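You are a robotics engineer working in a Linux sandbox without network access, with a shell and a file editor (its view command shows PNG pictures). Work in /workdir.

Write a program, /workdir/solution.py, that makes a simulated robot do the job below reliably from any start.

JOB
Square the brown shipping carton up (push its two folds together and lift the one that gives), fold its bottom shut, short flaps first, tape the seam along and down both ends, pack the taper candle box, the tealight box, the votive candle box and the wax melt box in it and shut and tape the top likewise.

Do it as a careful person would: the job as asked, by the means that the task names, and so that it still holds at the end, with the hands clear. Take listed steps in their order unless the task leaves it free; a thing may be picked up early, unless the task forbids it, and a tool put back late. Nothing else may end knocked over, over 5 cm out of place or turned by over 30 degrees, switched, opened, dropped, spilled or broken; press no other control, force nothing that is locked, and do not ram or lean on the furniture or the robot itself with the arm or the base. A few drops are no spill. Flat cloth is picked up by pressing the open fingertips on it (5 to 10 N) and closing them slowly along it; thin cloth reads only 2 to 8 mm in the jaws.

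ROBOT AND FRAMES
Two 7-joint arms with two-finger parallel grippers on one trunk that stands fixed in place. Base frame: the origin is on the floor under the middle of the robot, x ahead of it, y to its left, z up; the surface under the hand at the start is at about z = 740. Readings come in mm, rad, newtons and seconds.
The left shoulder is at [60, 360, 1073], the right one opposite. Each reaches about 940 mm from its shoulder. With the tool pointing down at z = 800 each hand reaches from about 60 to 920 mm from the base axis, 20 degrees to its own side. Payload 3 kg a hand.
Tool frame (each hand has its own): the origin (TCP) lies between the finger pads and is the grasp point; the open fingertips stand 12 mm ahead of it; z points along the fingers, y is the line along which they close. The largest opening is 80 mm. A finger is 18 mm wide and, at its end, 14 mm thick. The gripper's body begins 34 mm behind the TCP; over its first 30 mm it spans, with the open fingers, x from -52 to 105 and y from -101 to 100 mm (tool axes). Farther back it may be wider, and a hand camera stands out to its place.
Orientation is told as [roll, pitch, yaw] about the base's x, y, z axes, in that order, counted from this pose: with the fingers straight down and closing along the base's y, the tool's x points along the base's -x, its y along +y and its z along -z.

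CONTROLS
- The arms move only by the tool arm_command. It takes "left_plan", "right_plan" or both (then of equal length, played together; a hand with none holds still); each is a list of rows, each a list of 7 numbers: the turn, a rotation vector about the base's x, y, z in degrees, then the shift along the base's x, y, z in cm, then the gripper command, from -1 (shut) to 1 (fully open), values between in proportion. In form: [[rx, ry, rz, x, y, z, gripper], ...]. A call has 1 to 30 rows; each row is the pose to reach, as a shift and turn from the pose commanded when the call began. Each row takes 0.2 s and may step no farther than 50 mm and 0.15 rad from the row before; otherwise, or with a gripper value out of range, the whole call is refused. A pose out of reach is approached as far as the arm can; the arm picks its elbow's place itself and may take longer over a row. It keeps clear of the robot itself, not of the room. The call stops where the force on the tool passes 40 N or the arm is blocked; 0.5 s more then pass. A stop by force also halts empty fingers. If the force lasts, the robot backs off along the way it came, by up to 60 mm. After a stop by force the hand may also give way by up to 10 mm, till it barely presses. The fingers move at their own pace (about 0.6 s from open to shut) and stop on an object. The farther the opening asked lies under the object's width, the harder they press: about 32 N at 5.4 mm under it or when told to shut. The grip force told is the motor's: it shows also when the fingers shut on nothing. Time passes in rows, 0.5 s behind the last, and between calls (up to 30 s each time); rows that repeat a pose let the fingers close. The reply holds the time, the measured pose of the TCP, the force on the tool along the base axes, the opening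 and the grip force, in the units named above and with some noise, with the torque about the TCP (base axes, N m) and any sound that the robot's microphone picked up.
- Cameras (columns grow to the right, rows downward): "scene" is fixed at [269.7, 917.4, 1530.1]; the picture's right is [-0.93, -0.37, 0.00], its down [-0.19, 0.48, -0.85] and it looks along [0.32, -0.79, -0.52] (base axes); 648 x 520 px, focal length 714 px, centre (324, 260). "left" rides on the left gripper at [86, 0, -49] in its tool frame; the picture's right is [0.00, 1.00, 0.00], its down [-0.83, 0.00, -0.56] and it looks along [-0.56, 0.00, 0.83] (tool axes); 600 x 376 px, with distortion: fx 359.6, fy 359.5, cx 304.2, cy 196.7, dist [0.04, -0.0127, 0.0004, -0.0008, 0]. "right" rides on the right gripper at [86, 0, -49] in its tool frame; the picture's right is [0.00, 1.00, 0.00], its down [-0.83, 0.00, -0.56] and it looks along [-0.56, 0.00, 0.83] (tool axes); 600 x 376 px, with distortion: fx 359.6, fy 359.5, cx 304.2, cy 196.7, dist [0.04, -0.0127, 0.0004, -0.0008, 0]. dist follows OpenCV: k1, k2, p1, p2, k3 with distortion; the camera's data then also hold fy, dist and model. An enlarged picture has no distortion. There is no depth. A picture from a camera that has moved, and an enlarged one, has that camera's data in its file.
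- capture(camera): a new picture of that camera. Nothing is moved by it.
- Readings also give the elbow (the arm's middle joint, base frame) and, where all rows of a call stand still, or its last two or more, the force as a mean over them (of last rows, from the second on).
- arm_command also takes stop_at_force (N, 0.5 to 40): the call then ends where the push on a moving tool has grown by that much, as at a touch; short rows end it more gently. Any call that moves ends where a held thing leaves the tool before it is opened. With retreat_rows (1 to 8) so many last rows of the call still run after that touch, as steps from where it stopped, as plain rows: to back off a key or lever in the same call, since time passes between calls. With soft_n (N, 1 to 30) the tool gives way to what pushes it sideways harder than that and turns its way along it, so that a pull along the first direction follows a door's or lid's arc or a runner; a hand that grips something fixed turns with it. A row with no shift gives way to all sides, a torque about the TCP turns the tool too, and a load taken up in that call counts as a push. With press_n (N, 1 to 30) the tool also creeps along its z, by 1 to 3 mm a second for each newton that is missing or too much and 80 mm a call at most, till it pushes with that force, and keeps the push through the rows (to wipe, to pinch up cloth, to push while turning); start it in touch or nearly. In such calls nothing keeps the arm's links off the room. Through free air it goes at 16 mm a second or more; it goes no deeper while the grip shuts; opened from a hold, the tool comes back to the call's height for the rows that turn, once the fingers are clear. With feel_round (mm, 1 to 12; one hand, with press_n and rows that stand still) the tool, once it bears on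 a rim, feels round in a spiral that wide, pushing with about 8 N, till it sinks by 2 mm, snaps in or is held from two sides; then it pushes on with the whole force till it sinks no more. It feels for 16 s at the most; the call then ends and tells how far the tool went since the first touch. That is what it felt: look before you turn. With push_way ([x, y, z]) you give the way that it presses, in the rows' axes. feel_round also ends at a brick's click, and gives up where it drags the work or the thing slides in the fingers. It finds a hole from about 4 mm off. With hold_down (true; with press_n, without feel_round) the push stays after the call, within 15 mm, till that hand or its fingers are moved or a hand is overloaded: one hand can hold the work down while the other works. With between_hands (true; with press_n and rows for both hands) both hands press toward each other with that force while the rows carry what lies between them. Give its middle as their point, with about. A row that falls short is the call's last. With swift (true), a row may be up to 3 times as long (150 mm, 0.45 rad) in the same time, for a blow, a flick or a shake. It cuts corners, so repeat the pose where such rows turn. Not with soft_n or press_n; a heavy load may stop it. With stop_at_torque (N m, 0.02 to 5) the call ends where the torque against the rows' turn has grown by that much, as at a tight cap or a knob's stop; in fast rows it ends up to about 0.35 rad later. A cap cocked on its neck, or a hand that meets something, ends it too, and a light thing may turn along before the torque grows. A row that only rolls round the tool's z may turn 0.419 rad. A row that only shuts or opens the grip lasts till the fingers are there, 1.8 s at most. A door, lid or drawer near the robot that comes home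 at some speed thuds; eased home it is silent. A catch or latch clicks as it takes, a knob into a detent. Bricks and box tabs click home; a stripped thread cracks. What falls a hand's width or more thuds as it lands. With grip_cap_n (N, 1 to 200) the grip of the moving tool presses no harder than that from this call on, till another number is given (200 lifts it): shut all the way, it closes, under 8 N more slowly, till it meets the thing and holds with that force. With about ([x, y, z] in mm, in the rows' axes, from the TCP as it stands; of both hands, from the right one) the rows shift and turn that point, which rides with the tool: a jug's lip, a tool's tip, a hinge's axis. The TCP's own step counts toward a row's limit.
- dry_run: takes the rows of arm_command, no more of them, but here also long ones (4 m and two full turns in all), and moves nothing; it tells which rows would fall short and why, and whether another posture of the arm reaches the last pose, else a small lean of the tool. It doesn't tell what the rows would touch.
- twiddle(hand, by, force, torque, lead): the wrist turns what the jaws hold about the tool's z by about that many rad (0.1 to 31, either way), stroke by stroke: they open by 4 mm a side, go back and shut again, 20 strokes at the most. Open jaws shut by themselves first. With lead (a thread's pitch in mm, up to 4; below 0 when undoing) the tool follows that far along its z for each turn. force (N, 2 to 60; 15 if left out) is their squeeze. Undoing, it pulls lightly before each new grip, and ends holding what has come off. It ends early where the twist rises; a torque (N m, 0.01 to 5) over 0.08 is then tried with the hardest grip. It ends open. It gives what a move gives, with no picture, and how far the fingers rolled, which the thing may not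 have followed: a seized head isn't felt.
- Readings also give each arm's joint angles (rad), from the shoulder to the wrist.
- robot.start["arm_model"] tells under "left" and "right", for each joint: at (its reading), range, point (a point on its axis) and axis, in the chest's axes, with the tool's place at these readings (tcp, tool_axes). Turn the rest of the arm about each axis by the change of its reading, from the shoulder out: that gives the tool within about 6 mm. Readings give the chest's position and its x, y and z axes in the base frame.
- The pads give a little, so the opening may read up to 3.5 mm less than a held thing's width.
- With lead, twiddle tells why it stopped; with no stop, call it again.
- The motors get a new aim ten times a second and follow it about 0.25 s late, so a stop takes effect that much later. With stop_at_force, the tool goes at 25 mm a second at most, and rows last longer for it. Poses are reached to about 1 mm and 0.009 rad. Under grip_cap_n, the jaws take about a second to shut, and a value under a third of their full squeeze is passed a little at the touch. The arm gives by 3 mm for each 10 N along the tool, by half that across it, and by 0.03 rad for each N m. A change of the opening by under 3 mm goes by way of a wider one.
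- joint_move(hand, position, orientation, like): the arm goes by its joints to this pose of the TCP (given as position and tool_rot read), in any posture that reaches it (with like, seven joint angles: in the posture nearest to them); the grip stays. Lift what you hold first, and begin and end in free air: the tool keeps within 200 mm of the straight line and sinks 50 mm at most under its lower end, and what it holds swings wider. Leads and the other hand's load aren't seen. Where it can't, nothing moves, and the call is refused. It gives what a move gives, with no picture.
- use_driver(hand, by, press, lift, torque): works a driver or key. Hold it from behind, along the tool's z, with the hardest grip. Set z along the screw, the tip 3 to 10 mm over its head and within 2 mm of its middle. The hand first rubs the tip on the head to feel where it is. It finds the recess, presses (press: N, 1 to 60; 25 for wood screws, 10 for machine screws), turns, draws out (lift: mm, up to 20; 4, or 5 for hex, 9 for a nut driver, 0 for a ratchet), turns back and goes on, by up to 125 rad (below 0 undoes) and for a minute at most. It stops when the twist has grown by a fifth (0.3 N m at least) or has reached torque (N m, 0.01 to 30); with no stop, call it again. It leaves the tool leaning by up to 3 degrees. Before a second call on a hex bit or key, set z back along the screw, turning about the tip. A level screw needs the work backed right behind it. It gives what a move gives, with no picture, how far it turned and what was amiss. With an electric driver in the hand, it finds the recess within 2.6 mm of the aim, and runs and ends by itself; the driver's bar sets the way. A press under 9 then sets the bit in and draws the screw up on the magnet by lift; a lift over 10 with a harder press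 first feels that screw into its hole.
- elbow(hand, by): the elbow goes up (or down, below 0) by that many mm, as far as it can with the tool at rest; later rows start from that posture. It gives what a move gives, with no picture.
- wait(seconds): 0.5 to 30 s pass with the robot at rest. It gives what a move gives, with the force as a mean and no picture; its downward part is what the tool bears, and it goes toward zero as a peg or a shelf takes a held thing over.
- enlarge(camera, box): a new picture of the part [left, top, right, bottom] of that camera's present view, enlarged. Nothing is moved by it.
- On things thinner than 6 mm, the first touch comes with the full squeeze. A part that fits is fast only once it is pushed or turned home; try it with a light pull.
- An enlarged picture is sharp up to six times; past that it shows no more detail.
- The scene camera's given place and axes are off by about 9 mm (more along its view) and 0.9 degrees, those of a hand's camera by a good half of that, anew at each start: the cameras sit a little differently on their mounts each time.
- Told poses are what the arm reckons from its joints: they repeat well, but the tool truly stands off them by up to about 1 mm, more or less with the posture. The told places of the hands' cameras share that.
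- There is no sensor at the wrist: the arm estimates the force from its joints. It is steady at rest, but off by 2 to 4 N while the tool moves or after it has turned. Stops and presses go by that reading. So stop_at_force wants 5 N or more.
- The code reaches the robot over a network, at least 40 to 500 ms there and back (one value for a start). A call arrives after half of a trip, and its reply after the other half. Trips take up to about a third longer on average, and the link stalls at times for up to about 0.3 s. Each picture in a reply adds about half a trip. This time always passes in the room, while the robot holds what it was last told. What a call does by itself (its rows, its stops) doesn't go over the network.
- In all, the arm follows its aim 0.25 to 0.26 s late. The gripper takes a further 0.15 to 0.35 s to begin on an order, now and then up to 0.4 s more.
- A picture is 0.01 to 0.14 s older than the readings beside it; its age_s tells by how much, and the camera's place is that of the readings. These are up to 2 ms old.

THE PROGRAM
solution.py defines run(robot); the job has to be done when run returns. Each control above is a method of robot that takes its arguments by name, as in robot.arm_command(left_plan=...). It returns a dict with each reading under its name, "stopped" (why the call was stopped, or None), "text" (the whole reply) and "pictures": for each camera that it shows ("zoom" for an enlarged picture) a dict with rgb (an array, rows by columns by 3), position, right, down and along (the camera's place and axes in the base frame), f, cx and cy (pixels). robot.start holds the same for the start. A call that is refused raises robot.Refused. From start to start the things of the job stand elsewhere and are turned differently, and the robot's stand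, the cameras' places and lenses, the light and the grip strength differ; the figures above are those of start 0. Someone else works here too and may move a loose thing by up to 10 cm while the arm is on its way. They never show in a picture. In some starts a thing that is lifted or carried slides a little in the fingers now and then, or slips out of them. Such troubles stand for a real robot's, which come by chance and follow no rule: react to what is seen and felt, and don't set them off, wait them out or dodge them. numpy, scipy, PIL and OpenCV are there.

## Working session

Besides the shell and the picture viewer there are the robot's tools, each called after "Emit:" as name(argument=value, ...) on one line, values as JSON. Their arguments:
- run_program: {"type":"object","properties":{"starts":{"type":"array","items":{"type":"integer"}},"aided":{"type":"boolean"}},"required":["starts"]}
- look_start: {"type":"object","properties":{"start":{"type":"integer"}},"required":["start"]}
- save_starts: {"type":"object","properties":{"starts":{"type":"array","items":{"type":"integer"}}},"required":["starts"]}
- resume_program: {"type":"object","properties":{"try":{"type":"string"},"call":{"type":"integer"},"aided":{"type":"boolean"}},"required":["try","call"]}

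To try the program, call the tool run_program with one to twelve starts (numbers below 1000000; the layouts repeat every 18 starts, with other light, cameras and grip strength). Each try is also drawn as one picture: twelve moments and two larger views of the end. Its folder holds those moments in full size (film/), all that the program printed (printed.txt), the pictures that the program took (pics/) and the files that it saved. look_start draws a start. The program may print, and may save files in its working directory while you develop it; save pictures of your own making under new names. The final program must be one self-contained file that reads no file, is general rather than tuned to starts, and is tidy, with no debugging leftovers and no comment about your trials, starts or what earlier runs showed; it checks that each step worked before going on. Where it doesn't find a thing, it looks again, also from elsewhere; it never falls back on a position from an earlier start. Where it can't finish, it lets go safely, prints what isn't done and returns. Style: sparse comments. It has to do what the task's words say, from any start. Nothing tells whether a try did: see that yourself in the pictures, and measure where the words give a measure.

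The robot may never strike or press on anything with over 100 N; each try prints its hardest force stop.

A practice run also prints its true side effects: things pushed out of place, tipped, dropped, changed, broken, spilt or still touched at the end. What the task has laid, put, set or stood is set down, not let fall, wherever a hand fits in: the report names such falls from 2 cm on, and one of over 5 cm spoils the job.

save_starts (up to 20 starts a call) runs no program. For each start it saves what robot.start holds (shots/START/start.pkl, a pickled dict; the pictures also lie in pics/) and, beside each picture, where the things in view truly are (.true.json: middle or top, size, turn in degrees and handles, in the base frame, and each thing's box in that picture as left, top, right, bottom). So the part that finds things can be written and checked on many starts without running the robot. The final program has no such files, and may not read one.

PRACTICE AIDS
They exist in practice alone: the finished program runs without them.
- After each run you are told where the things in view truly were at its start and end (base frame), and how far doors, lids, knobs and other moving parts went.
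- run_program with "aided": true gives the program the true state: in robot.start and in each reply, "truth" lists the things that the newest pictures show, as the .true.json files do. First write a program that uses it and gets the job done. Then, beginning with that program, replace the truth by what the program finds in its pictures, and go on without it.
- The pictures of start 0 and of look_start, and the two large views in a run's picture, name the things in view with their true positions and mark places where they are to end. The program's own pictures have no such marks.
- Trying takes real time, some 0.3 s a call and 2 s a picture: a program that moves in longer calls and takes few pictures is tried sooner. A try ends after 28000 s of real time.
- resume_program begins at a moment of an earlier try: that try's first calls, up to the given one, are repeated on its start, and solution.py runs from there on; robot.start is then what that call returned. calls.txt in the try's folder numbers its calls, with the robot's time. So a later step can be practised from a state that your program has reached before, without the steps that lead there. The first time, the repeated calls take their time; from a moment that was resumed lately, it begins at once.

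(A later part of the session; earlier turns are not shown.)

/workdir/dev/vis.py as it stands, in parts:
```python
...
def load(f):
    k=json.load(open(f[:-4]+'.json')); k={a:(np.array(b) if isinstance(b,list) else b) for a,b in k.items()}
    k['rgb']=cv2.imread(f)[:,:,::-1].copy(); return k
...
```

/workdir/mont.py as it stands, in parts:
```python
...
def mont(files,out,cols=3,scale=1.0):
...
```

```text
truly, at the end (base frame, mm): brown shipping carton middle [462.0, 111.0, 792.0], turned 21.0 degrees; brown shipping carton back top flap middle [511.0, -10.0, 843.0], turned to 90.3 degrees (shut 90.0, open 0.0); brown shipping carton back wall middle [526.0, -50.0, 792.0], turned to 90.6 degrees (shut 90.0, open 0.0); brown shipping carton right top flap middle [568.0, 58.0, 839.0], turned to 90.0 degrees (shut 90.0, open 0.0); brown shipping carton front top flap middle [478.0, 71.0, 843.0], turned to 90.2 degrees (shut 90.0, open 0.0)
truly, parts that move: brown shipping carton left wall turns from 90 (shut) to 0 (open) degrees: 2 at the start, 2 to 135 on the way, 89.4 at the end; brown shipping carton left top flap turns from 90 (shut) to 0 (open) degrees: 0 at the start, 0 to 103.8 on the way, 90 at the end; brown shipping carton left bottom flap turns from 90 (shut) to 0 (open) degrees: 0 at the start, 0 to 120.4 on the way, 89.7 at the end; brown shipping carton front top flap turns from 90 (shut) to 0 (open) degrees: 0 at the start, -0.3 to 90.3 on the way, 90.2 at the end; brown shipping carton front bottom flap turns from 90 (shut) to 0 (open) degrees: 0 at the start, -1.5 to 90.3 on the way, 90 at the end; brown shipping carton back wall turns from 90 (shut) to 0 (open) degrees: 178 at the start, 45 to 178 on the way, 90.6 at the end; brown shipping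 carton back top flap turns from 90 (shut) to 0 (open) degrees: 0 at the start, -2.2 to 90.3 on the way, 90.3 at the end; brown shipping carton back bottom flap turns from 90 (shut) to 0 (open) degrees: 0 at the start, -3 to 90.3 on the way, 90 at the end
Packing the votive candle box: stopped in row 5 (right hand): the held thing left the tool; the commanded pose is now the measured one.

start 159: the program ran to its end; ended at 1257 s after 666 calls; force stops 0; side effects: none; picture: runs/075_start159/film.png
truly, at the start (base frame, mm): brown shipping carton middle [519.0, 181.0, 742.0], turned -92.0 degrees; taper candle box middle [547.0, -219.0, 753.0], turned 85.0 degrees; brown shipping carton inside top [474.0, 183.0, 829.0], turned -92.0 degrees; tealight box middle [726.0, -78.0, 757.0], turned -58.0 degrees; votive candle box middle [752.0, -270.0, 761.0], turned 164.0 degrees; wax melt box middle [757.0, -395.0, 754.0], turned 167.0 degrees; brown shipping carton left bottom flap middle [430.0, 220.0, 749.0], turned to 0.0 degrees (shut 90.0, open 0.0); brown shipping carton left wall middle [520.0, 216.0, 749.0], turned to 2.0 degrees (shut 90.0, open 0.0); brown shipping carton front bottom flap middle [425.0, 185.0, 742.0], turned to -0.0 degrees (shut 90.0, open 0.0); brown shipping carton left top flap middle [610.0, 213.0, 749.0], turned to 0.0 degrees (shut 90.0, open 0.0); brown shipping carton front top flap middle [612.0, 177.0, 742.0], turned to -0.0 degrees (shut 90.0, open 0.0); brown shipping carton right top flap middle [601.0, -27.0, 745.0], turned to -0.0 degrees (shut 90.0, open 0.0); brown shipping carton right wall middle [511.0, -24.0, 745.0], turned to 2.0 degrees (shut 90.0, open 0.0); brown shipping carton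 back top flap middle [606.0, 8.0, 752.0], turned to 0.0 degrees (shut 90.0, open 0.0); brown shipping carton back bottom flap middle [418.0, 15.0, 752.0], turned to 0.0 degrees (shut 90.0, open 0.0); brown shipping carton back wall middle [512.0, 11.0, 752.0], turned to 178.0 degrees (shut 90.0, open 0.0)
truly, at the end (base frame, mm): brown shipping carton middle [475.0, 115.0, 792.0], turned 20.0 degrees; brown shipping carton back top flap middle [522.0, -7.0, 843.0], turned to 90.3 degrees (shut 90.0, open 0.0); brown shipping carton back wall middle [536.0, -48.0, 792.0], turned to 90.8 degrees (shut 90.0, open 0.0); brown shipping carton right top flap middle [579.0, 60.0, 839.0], turned to 90.0 degrees (shut 90.0, open 0.0); red tape gun middle [727.0, 325.0, 769.0], turned -76.0 degrees; brown shipping carton front top flap middle [489.0, 74.0, 843.0], turned to 90.2 degrees (shut 90.0, open 0.0)
truly, parts that move: brown shipping carton left bottom flap turns from 90 (shut) to 0 (open) degrees: 0 at the start, 0 to 120.3 on the way, 89.7 at the end; brown shipping carton left wall turns from 90 (shut) to 0 (open) degrees: 2 at the start, 2 to 133.7 on the way, 89.2 at the end; brown shipping carton front bottom flap turns from 90 (shut) to 0 (open) degrees: -0 at the start, -1.5 to 90.3 on the way, 90 at the end; brown shipping carton left top flap turns from 90 (shut) to 0 (open) degrees: 0 at the start, 0 to 103.8 on the way, 90 at the end; brown shipping carton front top flap turns from 90 (shut) to 0 (open) degrees: -0 at the start, -0.2 to 90.3 on the way, 90.2 at the end; brown shipping carton right top flap turns from 90 (shut) to 0 (open) degrees: -0 at the start, -0 to 109.9 on the way, 90 at the end; brown shipping carton right wall turns from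 90 (shut) to 0 (open) degrees: 2 at the start, 2 to 89.9 on the way, 89.2 at the end; brown shipping carton back top flap turns from 90 (shut) to 0 (open) degrees: 0 at the start, -2.2 to 90.3 on the way, 90.3 at the end
Folding and taping the bottom: stopped in row 13 (left hand): the held thing left the tool; the commanded pose is now the measured one.
Packing the tealight box: the tealight box was moved.
Packing the wax melt box: stopped in row 6 (right hand): the held thing left the tool; the commanded pose is now the measured one.

start 160: the program ran to its end; ended at 1213 s after 596 calls; force stops 0; side effects: none; picture: runs/075_start160/film.png
truly, at the start (base frame, mm): brown shipping carton middle [597.0, 77.0, 742.0], turned -95.0 degrees; taper candle box middle [578.0, -400.0, 753.0], turned -30.0 degrees; brown shipping carton inside top [553.0, 81.0, 829.0], turned -95.0 degrees; tealight box middle [852.0, 4.0, 757.0], turned 147.0 degrees; votive candle box middle [852.0, -287.0, 761.0], turned 111.0 degrees; wax melt box middle [784.0, -430.0, 754.0], turned -23.0 degrees; brown shipping carton left bottom flap middle [510.0, 119.0, 749.0], turned to 0.0 degrees (shut 90.0, open 0.0); brown shipping carton front bottom flap middle [503.0, 85.0, 742.0], turned to -0.0 degrees (shut 90.0, open 0.0); brown shipping carton left wall middle [600.0, 112.0, 749.0], turned to 2.0 degrees (shut 90.0, open 0.0); brown shipping carton right top flap middle [670.0, -135.0, 745.0], turned to -0.0 degrees (shut 90.0, open 0.0); brown shipping carton right wall middle [580.0, -128.0, 745.0], turned to 2.0 degrees (shut 90.0, open 0.0); brown shipping carton back top flap middle [677.0, -100.0, 752.0], turned to 0.0 degrees (shut 90.0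, open 0.0); brown shipping carton back wall middle [583.0, -92.0, 752.0], turned to 178.0 degrees (shut 90.0, open 0.0); brown shipping carton back bottom flap middle [490.0, -85.0, 752.0], turned to 0.0 degrees (shut 90.0, open 0.0); brown shipping carton left top flap middle [689.0, 105.0, 749.0], turned to 0.0 degrees (shut 90.0, open 0.0); brown shipping carton front top flap middle [691.0, 69.0, 742.0], turned to -0.0 degrees (shut 90.0, open 0.0)
truly, at the end (base frame, mm): brown shipping carton middle [464.0, 112.0, 792.0], turned 21.0 degrees; brown shipping carton back top flap middle [513.0, -9.0, 843.0], turned to 90.3 degrees (shut 90.0, open 0.0); brown shipping carton back wall middle [528.0, -50.0, 792.0], turned to 90.6 degrees (shut 90.0, open 0.0); brown shipping carton left top flap middle [423.0, 3.0, 839.0], turned to 90.0 degrees (shut 90.0, open 0.0); brown shipping carton right top flap middle [570.0, 59.0, 839.0], turned to 90.0 degrees (shut 90.0, open 0.0); brown shipping carton left wall middle [383.0, -13.0, 792.0], turned to 89.4 degrees (shut 90.0, open 0.0); brown shipping carton front top flap middle [479.0, 71.0, 843.0], turned to 90.2 degrees (shut 90.0, open 0.0)
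truly, parts that move: brown shipping carton left bottom flap turns from 90 (shut) to 0 (open) degrees: 0 at the start, 0 to 121.3 on the way, 89.7 at the end; brown shipping carton front bottom flap turns from 90 (shut) to 0 (open) degrees: -0 at the start, -1.5 to 90.3 on the way, 90 at the end; brown shipping carton left wall turns from 90 (shut) to 0 (open) degrees: 2 at the start, 2 to 132.9 on the way, 89.4 at the end; brown shipping carton right top flap turns from 90 (shut) to 0 (open) degrees: -0 at the start, -0 to 110.1 on the way, 90 at the end; brown shipping carton right wall turns from 90 (shut) to 0 (open) degrees: 2 at the start, 2 to 89.9 on the way, 89.4 at the end; brown shipping carton back top flap turns from 90 (shut) to 0 (open) degrees: 0 at the start, -2.1 to 90.3 on the way, 90.3 at the end; brown shipping carton back wall turns from 90 (shut) to 0 (open) degrees: 178 at the start, 47.1 to 178 on the way, 90.6 at the end; brown shipping carton back bottom flap turns from 90 (shut) to 0 (open) degrees: 0 at the start, -3 to 90.3 on the way, 90 at the end

start 161: the program ran to its end; ended at 1236 s after 606 calls; force stops 0; side effects: none; picture: runs/075_start161/film.png
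truly, at the start (base frame, mm): brown shipping carton middle [519.0, 71.0, 742.0], turned -92.0 degrees; taper candle box middle [559.0, -371.0, 753.0], turned -138.0 degrees; brown shipping carton inside top [475.0, 72.0, 828.0], turned -92.0 degrees; tealight box middle [749.0, -267.0, 757.0], turned -42.0 degrees; votive candle box middle [710.0, -456.0, 761.0], turned -174.0 degrees; wax melt box middle [428.0, -285.0, 754.0], turned -92.0 degrees; brown shipping carton left bottom flap middle [430.0, 109.0, 749.0], turned to 0.0 degrees (shut 90.0, open 0.0); brown shipping carton front bottom flap middle [425.0, 74.0, 742.0], turned to 0.0 degrees (shut 90.0, open 0.0); brown shipping carton left wall middle [520.0, 106.0, 749.0], turned to 2.0 degrees (shut 90.0, open 0.0); brown shipping carton back bottom flap middle [420.0, -96.0, 752.0], turned to 0.0 degrees (shut 90.0, open 0.0); brown shipping carton back wall middle [514.0, -99.0, 752.0], turned to 178.0 degrees (shut 90.0, open 0.0); brown shipping carton left top flap middle [610.0, 103.0, 749.0], turned to 0.0 degrees (shut 90.0, open 0.0); brown shipping carton right wall middle [513.0, -134.0, 745.0], turned to 2.0 degrees (shut 90.0, open 0.0); brown shipping carton right top flap middle [603.0, -137.0, 745.0], turned to -0.0 degrees (shut 90.0, open 0.0); brown shipping carton front top flap middle [613.0, 68.0, 742.0], turned to 0.0 degrees (shut 90.0, open 0.0); brown shipping carton back top flap middle [608.0, -102.0, 752.0], turned to 0.0 degrees (shut 90.0, open 0.0)
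truly, at the end (base frame, mm): brown shipping carton middle [465.0, 106.0, 792.0], turned 20.0 degrees; brown shipping carton back top flap middle [512.0, -16.0, 843.0], turned to 90.3 degrees (shut 90.0, open 0.0); brown shipping carton back wall middle [527.0, -57.0, 792.0], turned to 90.6 degrees (shut 90.0, open 0.0); brown shipping carton right top flap middle [570.0, 52.0, 839.0], turned to 90.0 degrees (shut 90.0, open 0.0); brown shipping carton front top flap middle [480.0, 65.0, 843.0], turned to 90.2 degrees (shut 90.0, open 0.0)
truly, parts that move: brown shipping carton left bottom flap turns from 90 (shut) to 0 (open) degrees: 0 at the start, 0 to 120.6 on the way, 89.7 at the end; brown shipping carton front bottom flap turns from 90 (shut) to 0 (open) degrees: 0 at the start, -1.5 to 90.3 on the way, 90 at the end; brown shipping carton left wall turns from 90 (shut) to 0 (open) degrees: 2 at the start, 2 to 135 on the way, 89.4 at the end; brown shipping carton back bottom flap turns from 90 (shut) to 0 (open) degrees: 0 at the start, -3 to 90.3 on the way, 90 at the end; brown shipping carton back wall turns from 90 (shut) to 0 (open) degrees: 178 at the start, 45 to 178 on the way, 90.6 at the end; brown shipping carton left top flap turns from 90 (shut) to 0 (open) degrees: 0 at the start, 0 to 103.8 on the way, 90 at the end; brown shipping carton right wall turns from 90 (shut) to 0 (open) degrees: 2 at the start, 2 to 90.2 on the way, 89.4 at the end; brown shipping carton right top flap turns from 90 (shut) to 0 (open) degrees: -0 at the start, -0 to 110 on the way, 90 at the end
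Packing the tealight box: the tealight box was moved.

start 162: the program ran to its end; ended at 1142 s after 552 calls; force stops 0; side effects: none; picture: runs/075_start162/film.png
truly, at the start (base frame, mm): brown shipping carton middle [544.0, 7.0, 742.0], turned -84.0 degrees; taper candle box middle [551.0, -375.0, 753.0], turned -147.0 degrees; brown shipping carton inside top [499.0, 2.0, 828.0], turned -84.0 degrees; tealight box middle [852.0, -373.0, 757.0], turned -140.0 degrees; votive candle box middle [796.0, -227.0, 761.0], turned 64.0 degrees; wax melt box middle [710.0, -389.0, 754.0], turned -67.0 degrees; brown shipping carton left top flap middle [630.0, 51.0, 749.0], turned to 0.0 degrees (shut 90.0, open 0.0); brown shipping carton left wall middle [540.0, 42.0, 749.0], turned to 2.0 degrees (shut 90.0, open 0.0); brown shipping carton front top flap middle [637.0, 16.0, 742.0], turned to 0.0 degrees (shut 90.0, open 0.0); brown shipping carton right wall middle [564.0, -197.0, 745.0], turned to 2.0 degrees (shut 90.0, open 0.0); brown shipping carton right top flap middle [653.0, -188.0, 745.0], turned to -0.0 degrees (shut 90.0, open 0.0); brown shipping carton left bottom flap middle [451.0, 33.0, 749.0], turned to 0.0 degrees (shut 90.0, open 0.0); brown shipping carton back wall middle [560.0, -162.0, 752.0], turned to 178.0 degrees (shut 90.0, open 0.0); brown shipping carton back top flap middle [654.0, -153.0, 752.0], turned to 0.0 degrees (shut 90.0, open 0.0); brown shipping carton front bottom flap middle [450.0, -2.0, 742.0], turned to 0.0 degrees (shut 90.0, open 0.0); brown shipping carton back bottom flap middle [467.0, -171.0, 752.0], turned to 0.0 degrees (shut 90.0, open 0.0)
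truly, at the end (base frame, mm): brown shipping carton middle [505.0, 127.0, 792.0], turned 21.0 degrees; brown shipping carton back top flap middle [553.0, 6.0, 843.0], turned to 90.3 degrees (shut 90.0, open 0.0); brown shipping carton back wall middle [568.0, -34.0, 792.0], turned to 90.8 degrees (shut 90.0, open 0.0); brown shipping carton left top flap middle [463.0, 19.0, 839.0], turned to 90.0 degrees (shut 90.0, open 0.0); brown shipping carton left wall middle [423.0, 3.0, 792.0], turned to 89.2 degrees (shut 90.0, open 0.0); brown shipping carton front top flap middle [520.0, 87.0, 843.0], turned to 90.2 degrees (shut 90.0, open 0.0)
truly, parts that move: brown shipping carton left top flap turns from 90 (shut) to 0 (open) degrees: 0 at the start, 0 to 103.8 on the way, 90 at the end; brown shipping carton left wall turns from 90 (shut) to 0 (open) degrees: 2 at the start, 2 to 132.7 on the way, 89.2 at the end; brown shipping carton front top flap turns from 90 (shut) to 0 (open) degrees: 0 at the start, -0.9 to 90.3 on the way, 90.2 at the end; brown shipping carton right wall turns from 90 (shut) to 0 (open) degrees: 2 at the start, 2 to 96 on the way, 89.2 at the end; brown shipping carton right top flap turns from 90 (shut) to 0 (open) degrees: -0 at the start, -0 to 110.1 on the way, 90 at the end; brown shipping carton left bottom flap turns from 90 (shut) to 0 (open) degrees: 0 at the start, 0 to 121 on the way, 89.7 at the end; brown shipping carton back wall turns from 90 (shut) to 0 (open) degrees: 178 at the start, 47.3 to 178 on the way, 90.8 at the end; brown shipping carton back top flap turns from 90 (shut) to 0 (open) degrees: 0 at the start, -2.8 to 90.3 on the way, 90.3 at the end

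start 163: the program ran to its end; ended at 1267 s after 649 calls; force stops 1, the hardest at 40 N; side effects: none; picture: runs/075_start163/film.png
truly, at the start (base frame, mm): taper candle box middle [392.0, -411.0, 753.0], turned -147.0 degrees; brown shipping carton inside top [352.0, 12.0, 828.0], turned -81.0 degrees; tealight box middle [688.0, -181.0, 757.0], turned -116.0 degrees; votive candle box middle [737.0, -352.0, 761.0], turned 109.0 degrees; wax melt box middle [526.0, -518.0, 754.0], turned 88.0 degrees; red tape gun middle [684.0, 223.0, 769.0], turned -84.0 degrees; brown shipping carton left top flap middle [480.0, 67.0, 749.0], turned to 0.0 degrees (shut 90.0, open 0.0); brown shipping carton front top flap middle [489.0, 33.0, 742.0], turned to 0.0 degrees (shut 90.0, open 0.0); brown shipping carton left wall middle [391.0, 54.0, 749.0], turned to 2.0 degrees (shut 90.0, open 0.0); brown shipping carton back top flap middle [515.0, -135.0, 752.0], turned to 0.0 degrees (shut 90.0, open 0.0); carton leaflet middle [939.0, -57.0, 873.0], turned -94.0 degrees; brown shipping carton right top flap middle [516.0, -170.0, 745.0], turned to -0.0 degrees (shut 90.0, open 0.0); brown shipping carton right wall middle [427.0, -184.0, 745.0], turned to 2.0 degrees (shut 90.0, open 0.0); brown shipping carton back wall middle [422.0, -149.0, 752.0], turned to 178.0 degrees (shut 90.0, open 0.0); brown shipping carton left bottom flap middle [302.0, 40.0, 749.0], turned to 0.0 degrees (shut 90.0, open 0.0); brown shipping carton front bottom flap middle [304.0, 5.0, 742.0], turned to 0.0 degrees (shut 90.0, open 0.0)
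truly, at the end (base frame, mm): brown shipping carton middle [438.0, 83.0, 792.0], turned 17.0 degrees; brown shipping carton back top flap middle [477.0, -41.0, 843.0], turned to 90.3 degrees (shut 90.0, open 0.0); brown shipping carton back wall middle [489.0, -83.0, 792.0], turned to 90.7 degrees (shut 90.0, open 0.0); brown shipping carton left top flap middle [388.0, -22.0, 839.0], turned to 90.0 degrees (shut 90.0, open 0.0); brown shipping carton right top flap middle [539.0, 22.0, 839.0], turned to 90.0 degrees (shut 90.0, open 0.0); brown shipping carton front top flap middle [450.0, 42.0, 843.0], turned to 90.2 degrees (shut 90.0, open 0.0); brown shipping carton left wall middle [347.0, -34.0, 792.0], turned to 89.3 degrees (shut 90.0, open 0.0)
truly, parts that move: brown shipping carton left top flap turns from 90 (shut) to 0 (open) degrees: 0 at the start, 0 to 103.8 on the way, 90 at the end; brown shipping carton front top flap turns from 90 (shut) to 0 (open) degrees: 0 at the start, -0.4 to 90.3 on the way, 90.2 at the end; brown shipping carton left wall turns from 90 (shut) to 0 (open) degrees: 2 at the start, 2 to 132.2 on the way, 89.3 at the end; brown shipping carton back top flap turns from 90 (shut) to 0 (open) degrees: 0 at the start, -2.1 to 90.3 on the way, 90.3 at the end; brown shipping carton right top flap turns from 90 (shut) to 0 (open) degrees: -0 at the start, -0 to 110.1 on the way, 90 at the end; brown shipping carton right wall turns from 90 (shut) to 0 (open) degrees: 2 at the start, 2 to 89.9 on the way, 89.3 at the end; brown shipping carton back wall turns from 90 (shut) to 0 (open) degrees: 178 at the start, 47.8 to 178 on the way, 90.7 at the end; brown shipping carton left bottom flap turns from 90 (shut) to 0 (open) degrees: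 0 at the start, 0 to 120.2 on the way, 89.7 at the end
Squaring the carton: stopped in row 4 (left hand): the force on the tool passed its limit at 40 N (the readings are from after the stop); the commanded pose is now the measured one.
```

```bash
cd /workdir; cat src/a_base.py src/b_arms.py src/c_fit.py src/c_eyes.py src/d_job.py | cmp - solution.py && echo same; ls runs/075_start163 runs/075_start163/film; ls runs/075_start163/pics | grep png | tr '\n' ' ' | cut -c1-1500; echo; cat mont.py; cat dev/tabs.py; cat dev/load.py; sed -n 15,75p runs/075_start163/calls.txt | tr '\n' ';' | cut -c1-1800
```

```text
same
runs/075_start163:
calls.txt
film
film.png
pics
printed.txt
solution.py

runs/075_start163/film:
00_0s.png
01_52s.png
02_89s.png
03_130s.png
04_195s.png
05_275s.png
06_438s.png
07_612s.png
08_795s.png
09_930s.png
10_1090s.png
11_1267s.png
000_left.png 000_right.png 000_scene.png 007_left.png 008_right.png 012_left.png 013_right.png 017_left.png 018_right.png 022_left.png 023_right.png 027_left.png 028_right.png 037_left.png 038_right.png 076_left.png 077_right.png 086_left.png 087_right.png 137_left.png 138_right.png 144_left.png 145_right.png 164_left.png 165_right.png 176_left.png 194_left.png 195_right.png 200_left.png 201_right.png 211_left.png 212_right.png 217_left.png 218_right.png 232_left.png 233_right.png 236_left.png 237_right.png 245_left.png 246_right.png 256_left.png 260_left.png 264_left.png 267_left.png 272_left.png 282_right.png 288_left.png 293_left.png 303_left.png 319_left.png 331_left.png 332_right.png 342_left.png 345_left.png 355_left.png 356_right.png 361_left.png 362_right.png 405_left.png 406_right.png 413_right.png 421_right.png 431_left.png 439_right.png 445_left.png 446_right.png 451_right.png 454_right.png 461_left.png 470_right.png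 475_left.png 476_right.png 481_right.png 484_right.png 492_left.png 500_right.png 505_left.png 506_right.png 521_right.png 524_right.png 539_left.png 548_right.png 553_left.png 554_right.png 560_left.png 561_right.png 572_left.png 573_right.png 577_left.png 578_right.png 592_left.png 593_right.png 597_left.png 598_right.png 605_left.png 606_right.png 615_left.png 620_left.png 624_left.png 627_left.png 631_left.png 641_right.png 646_left.png 652_left.png 661_left.png 675_left.png 687_left.png 688_right.png 697_left.png 700_left.png 

import sys
from PIL import Image, ImageDraw
def mont(files,out,cols=3,scale=1.0):
    ims=[Image.open(f).convert('RGB') for f in files]
    ims=[i.resize((int(i.width*scale),int(i.height*scale)),Image.LANCZOS) for i in ims]
    w=max(i.width for i in ims);h=max(i.height for i in ims)
    rows=(len(ims)+cols-1)//cols
    W=Image.new('RGB',(w*min(cols,len(ims)),h*rows))
    for j,i in enumerate(ims):
        ImageDraw.Draw(i).text((3,3),files[j].split('/')[-1],fill=(255,0,255))
        W.paste(i,(w*(j%cols),h*(j//cols)))
    W.save(out); print(W.size)
if __name__=='__main__':
    mont(sys.argv[3:],'/workdir/v/m.png',int(sys.argv[1]),float(sys.argv[2]))
import glob,re,sys,pickle
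s=''.join(open(f'/workdir/src/{n}.py').read() for n in ('a_base','b_arms','c_fit','c_eyes','d_job'))
exec(s)
for d in sorted(glob.glob('/workdir/runs/'+sys.argv[1])):
    fs=sorted(glob.glob(d+'/look_*_taped.pkl'))
    out=[]
    for i,f in enumerate(fs):
        k=pickle.load(open(f,'rb')); e=k['eyes']
        v=View(k['pics'][L],e['mounts'][L],k['widths'][L])
        side=-1 if i%2==0 else 1
        c=e['carton']; sdir=heading(c[2])
        end=at_height(c,TABLE)+side*sdir*(LONG+BOARD)/2+Z*e['rim']
        out.append(''.join('#' if Eyes.tape_cover([v],np.array([end-Z*z]),np.cross(Z,sdir)) else '.' for z in range(4,72,3)))
    print(d[-12:],*out)
import sys,json,glob,pickle,re
from PIL import Image
exec(''.join(open(f'/workdir/src/{n}.py').read() for n in ('a_base','b_arms','c_fit','c_eyes','d_job')))
np.set_printoptions(precision=1,suppress=True,linewidth=200)
def pic(f):
    d=json.load(open(f[:-4]+'.json')); d['rgb']=np.array(Image.open(f).convert('RGB')); return d
15 18.8 s capture;16 22.6 s arm_command;17 23.8 s wait;18 24.0 s capture;19 24.6 s capture;20 46.5 s arm_command;21 47.7 s wait;22 48.1 s capture;23 48.8 s capture;24 51.6 s arm_command;25 53.1 s arm_command;26 54.6 s arm_command;27 56.1 s arm_command;28 58.2 s arm_command;29 59.4 s wait;30 59.6 s capture;31 60.0 s capture;32 61.7 s arm_command;33 62.9 s wait;34 64.2 s arm_command;35 65.5 s arm_command;36 66.8 s arm_command;37 68.1 s arm_command;38 69.0 s arm_command;39 70.2 s wait;40 71.4 s arm_command;41 72.7 s arm_command;42 74.0 s arm_command;43 74.9 s arm_command;44 76.5 s arm_command;45 77.7 s wait;46 79.2 s arm_command;47 82.5 s arm_command;48 86.1 s arm_command;49 87.2 s arm_command;50 88.7 s arm_command;51 90.1 s arm_command;52 92.4 s arm_command;53 93.3 s arm_command;54 95.6 s arm_command;55 97.1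 s arm_command;56 98.5 s arm_command;57 100.0 s arm_command;58 101.3 s elbow;59 102.8 s arm_command;60 103.7 s arm_command;61 104.8 s wait;62 105.0 s capture;63 105.7 s capture;64 108.7 s arm_command;65 110.2 s arm_command;66 111.7 s arm_command;67 113.1 s arm_command;68 115.2 s arm_command;69 116.4 s wait;70 116.6 s capture;71 117.0 s capture;72 118.7 s arm_command;73 119.8 s wait;74 121.1 s arm_command;75 122.4 s arm_command;
```

```bash
cd /workdir && python3 mont.py 6 0.5 $(for d in runs/075_*; do ls $d/pics/*left.png | tail -2; done); sed -n 44,52p runs/075_start163/calls.txt; for d in runs/075_*; do python3 - $d <<'EOF'
import sys,glob,json
d=sys.argv[1]
EOF
done; ls runs/075_start163/pics/*json | head -3; cat runs/075_start163/pics/076_left.json | cut -c1-600
```

```text
(1800, 752)
44 76.5 s arm_command
45 77.7 s wait
46 79.2 s arm_command
47 82.5 s arm_command
48 86.1 s arm_command
49 87.2 s arm_command
50 88.7 s arm_command
51 90.1 s arm_command
52 92.4 s arm_command
runs/075_start163/pics/000_left.json
runs/075_start163/pics/000_right.json
runs/075_start163/pics/000_scene.json
{"position": [239.3, 177.1, 1120.9], "right": [0.8176, 0.5758, 0.0033], "down": [0.4497, -0.642, 0.621], "along": [0.3598, -0.5062, -0.7838], "f": 359.6, "cx": 304.2, "cy": 196.7, "fy": 359.5, "dist": [0.04, -0.0127, 0.0004, -0.0008, 0], "model": "radial", "age_s": 0.026}
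```

View /workdir/v/m.png

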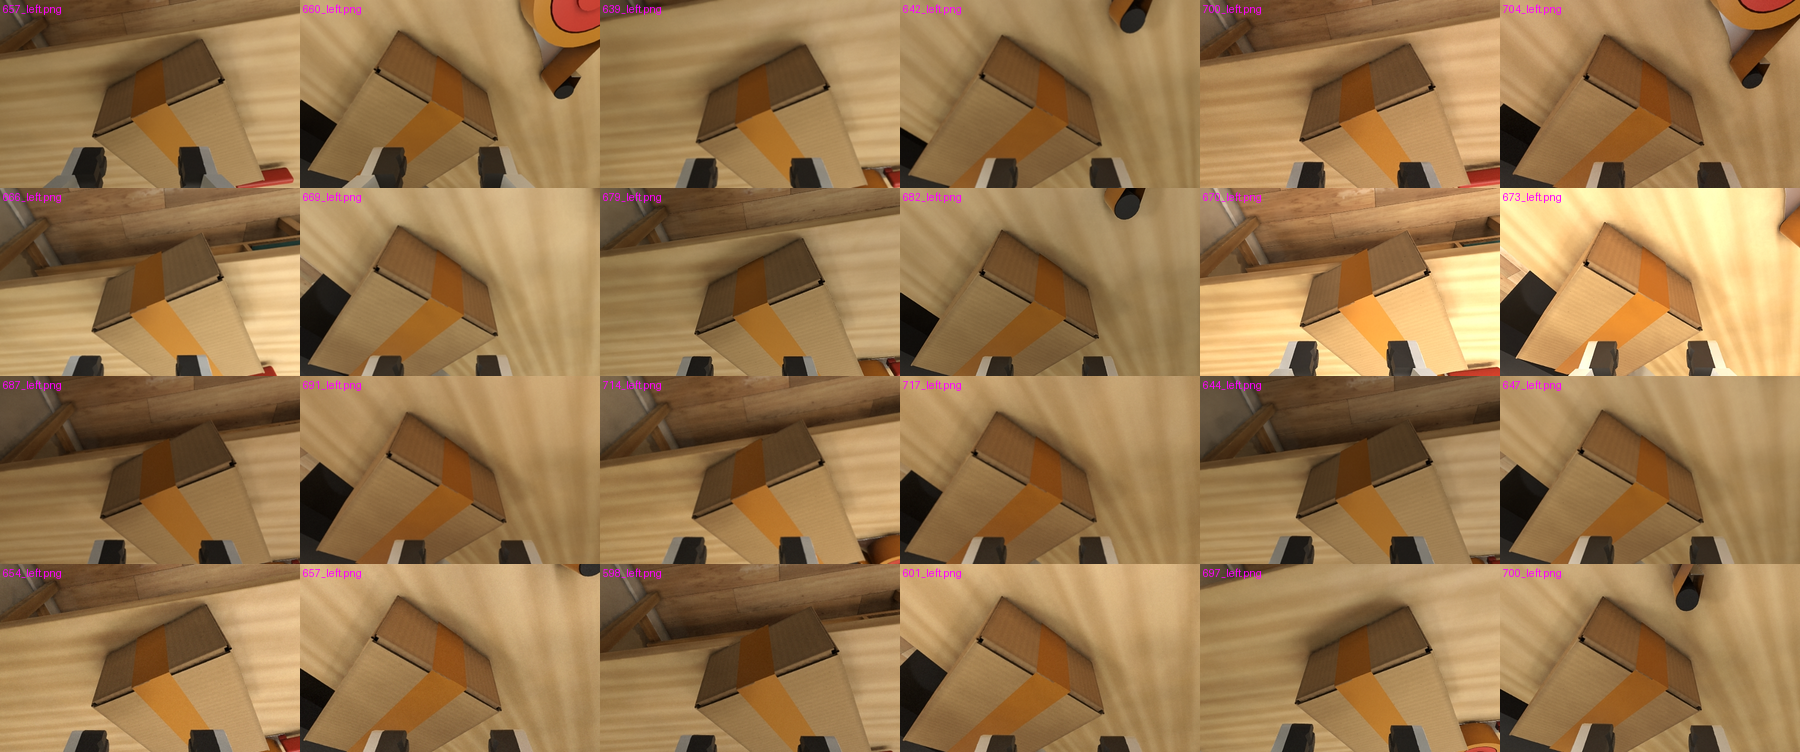

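```bash
cd /workdir && cat > dev/check.py <<'EOF'
import glob,json,sys,numpy as np
sys.path.insert(0,'/workdir'); from mont import mont
fs=[]
for d in sorted(glob.glob('/workdir/runs/'+sys.argv[1])):
    P=[(f[:-5]+'.png',json.load(open(f))) for f in sorted(glob.glob(d+'/pics/*.json')) if 'true' not in f and 'scene' not in f]
    left=[(f,j) for f,j in P if 'left' in f]
    near=left[-2][1]
    i=[i for i,(f,j) in enumerate(left) if np.linalg.norm(np.array(j['position'])-near['position']-[0,0,84])<60 and np.dot(j['along'],near['along'])>0.97 and abs(j['position'][2]-near['position'][2]-84)<15][-1]
    inside=[f for f,j in P if 'right' in f and j['along'][2]<-0.98 and j['position'][1]>-120][-1]
    fs+=[left[i][0],left[i+1][0],inside]+([left[-2][0],left[-1][0]] if sys.argv[2:] else [])
mont(fs,'/workdir/v/m.png',10 if sys.argv[2:] else 6,0.33 if sys.argv[2:] else 0.45)
EOF
python3 dev/check.py '075_*'
```

```text
(1620, 1014)
```

View /workdir/v/m.png

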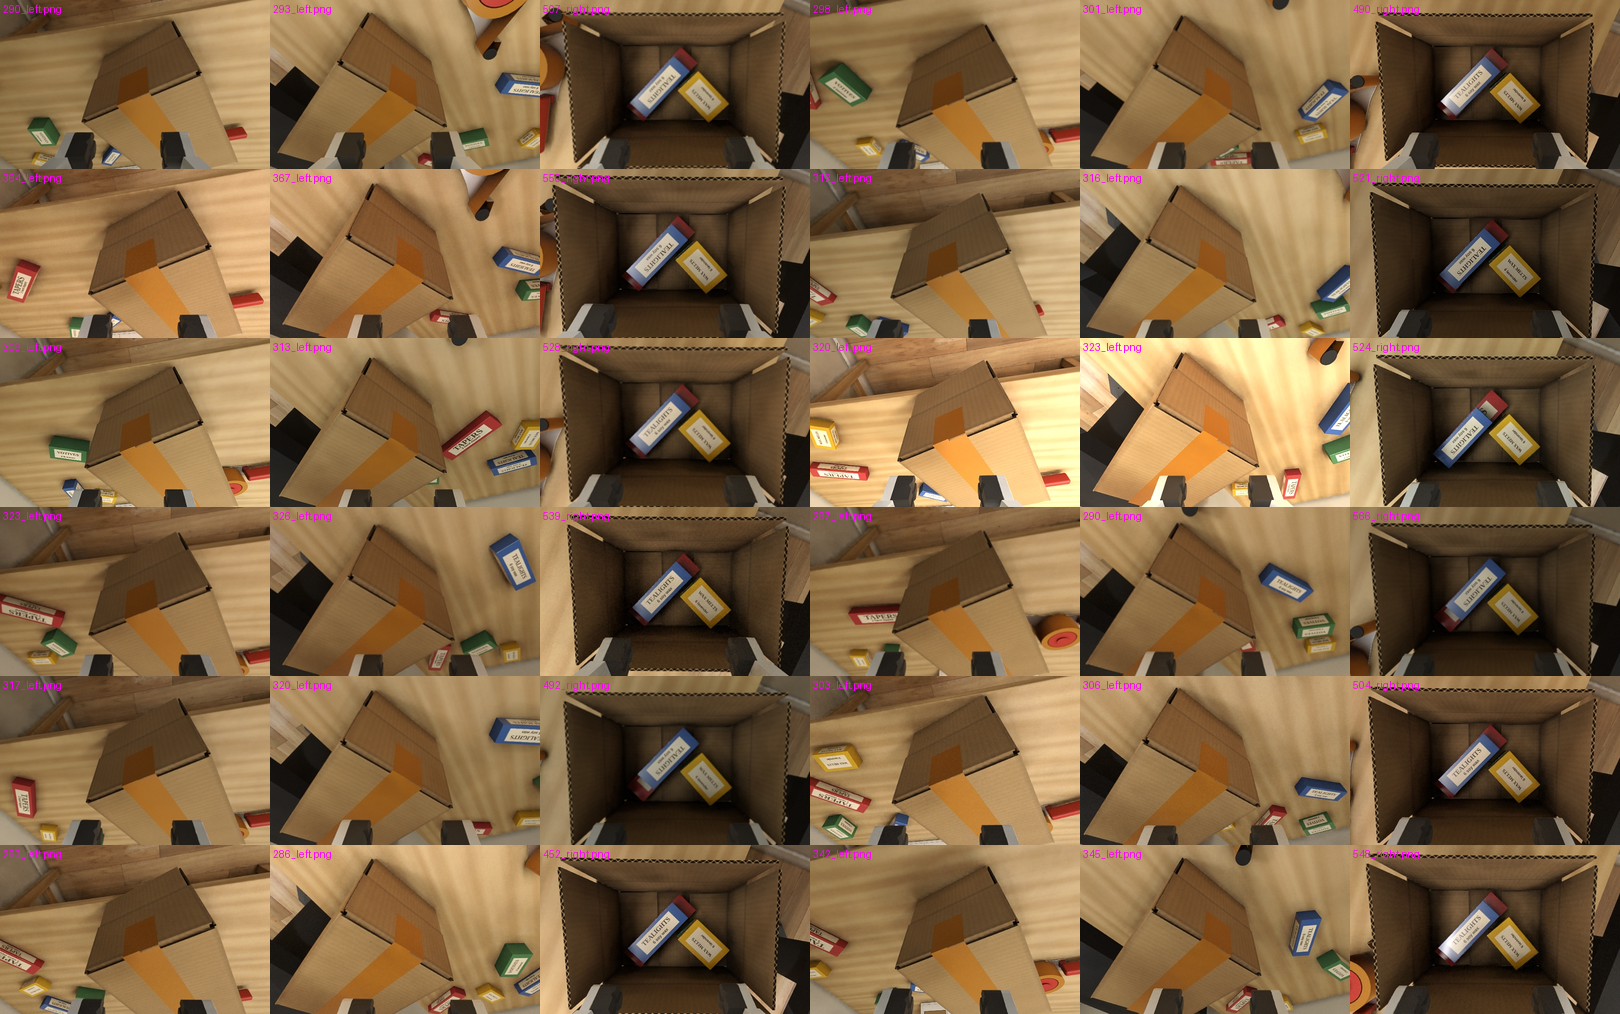

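```bash
cd /workdir && python3 - <<'EOF'
import glob,json
from mont import mont
fs=[]
for d in sorted(glob.glob('runs/075_*')):
    P=[(f[:-5]+'.png',json.load(open(f))) for f in sorted(glob.glob(d+'/pics/*right.json'))]
    fs.append([f for f,j in P if j['along'][2]<-0.98 and j['position'][1]>-120 and j['position'][0]<620][-2])
fs+=['runs/075_start163/pics/'+n+'.png' for n in ('037_left','038_right','076_left','077_right')]
fs+=sorted(glob.glob('runs/075_start154/pics/*right.png'))[5:13]
mont(fs,'v/m.png',6,0.42)
EOF
grep -h "Squaring" runs/06[3-9]*/printed.txt runs/07*/printed.txt -H | cut -c1-150; for s in 127; do sed -n 1,14p runs/070_start$s/dbg.txt | cut -c1-120; done
```

```text
(1512, 628)
runs/067_start124/printed.txt:Squaring the carton: stopped in row 1 (left hand): the force on the tool passed its limit at 40 N (the readings are from
runs/075_start163/printed.txt:Squaring the carton: stopped in row 4 (left hand): the force on the tool passed its limit at 40 N (the readings are from
0 drops {4: 50, 11: 41, 10: 4}
0 == finding the things t 0
19 survey 240 -586 [ 0.8  4.  -2.1  0.1  0.2 -0. ] [-0.  -0.3  5.7 -0.2  0.4  0.2] [ 390. -412. -147.] [ 688. -183. -116
19 == bringing the boxes within reach t 32
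19 == squaring the carton t 32
23 C None [396.  18. -82.   2.   0.   0.   0.   0.] 0.81 165
37 press 5 4.8
43 press 5 5.0
50 press 7 4.8
57 press 14 3.1
75 C None [397.  13. -82.  77.   0.   0.   0.   0.] 0.77 191
75 == standing it bottom up t 172
89 press 4 5.8
102 C None [373. 108. 181.  84.   0.   0.   0.   0.] 0.80 212
```

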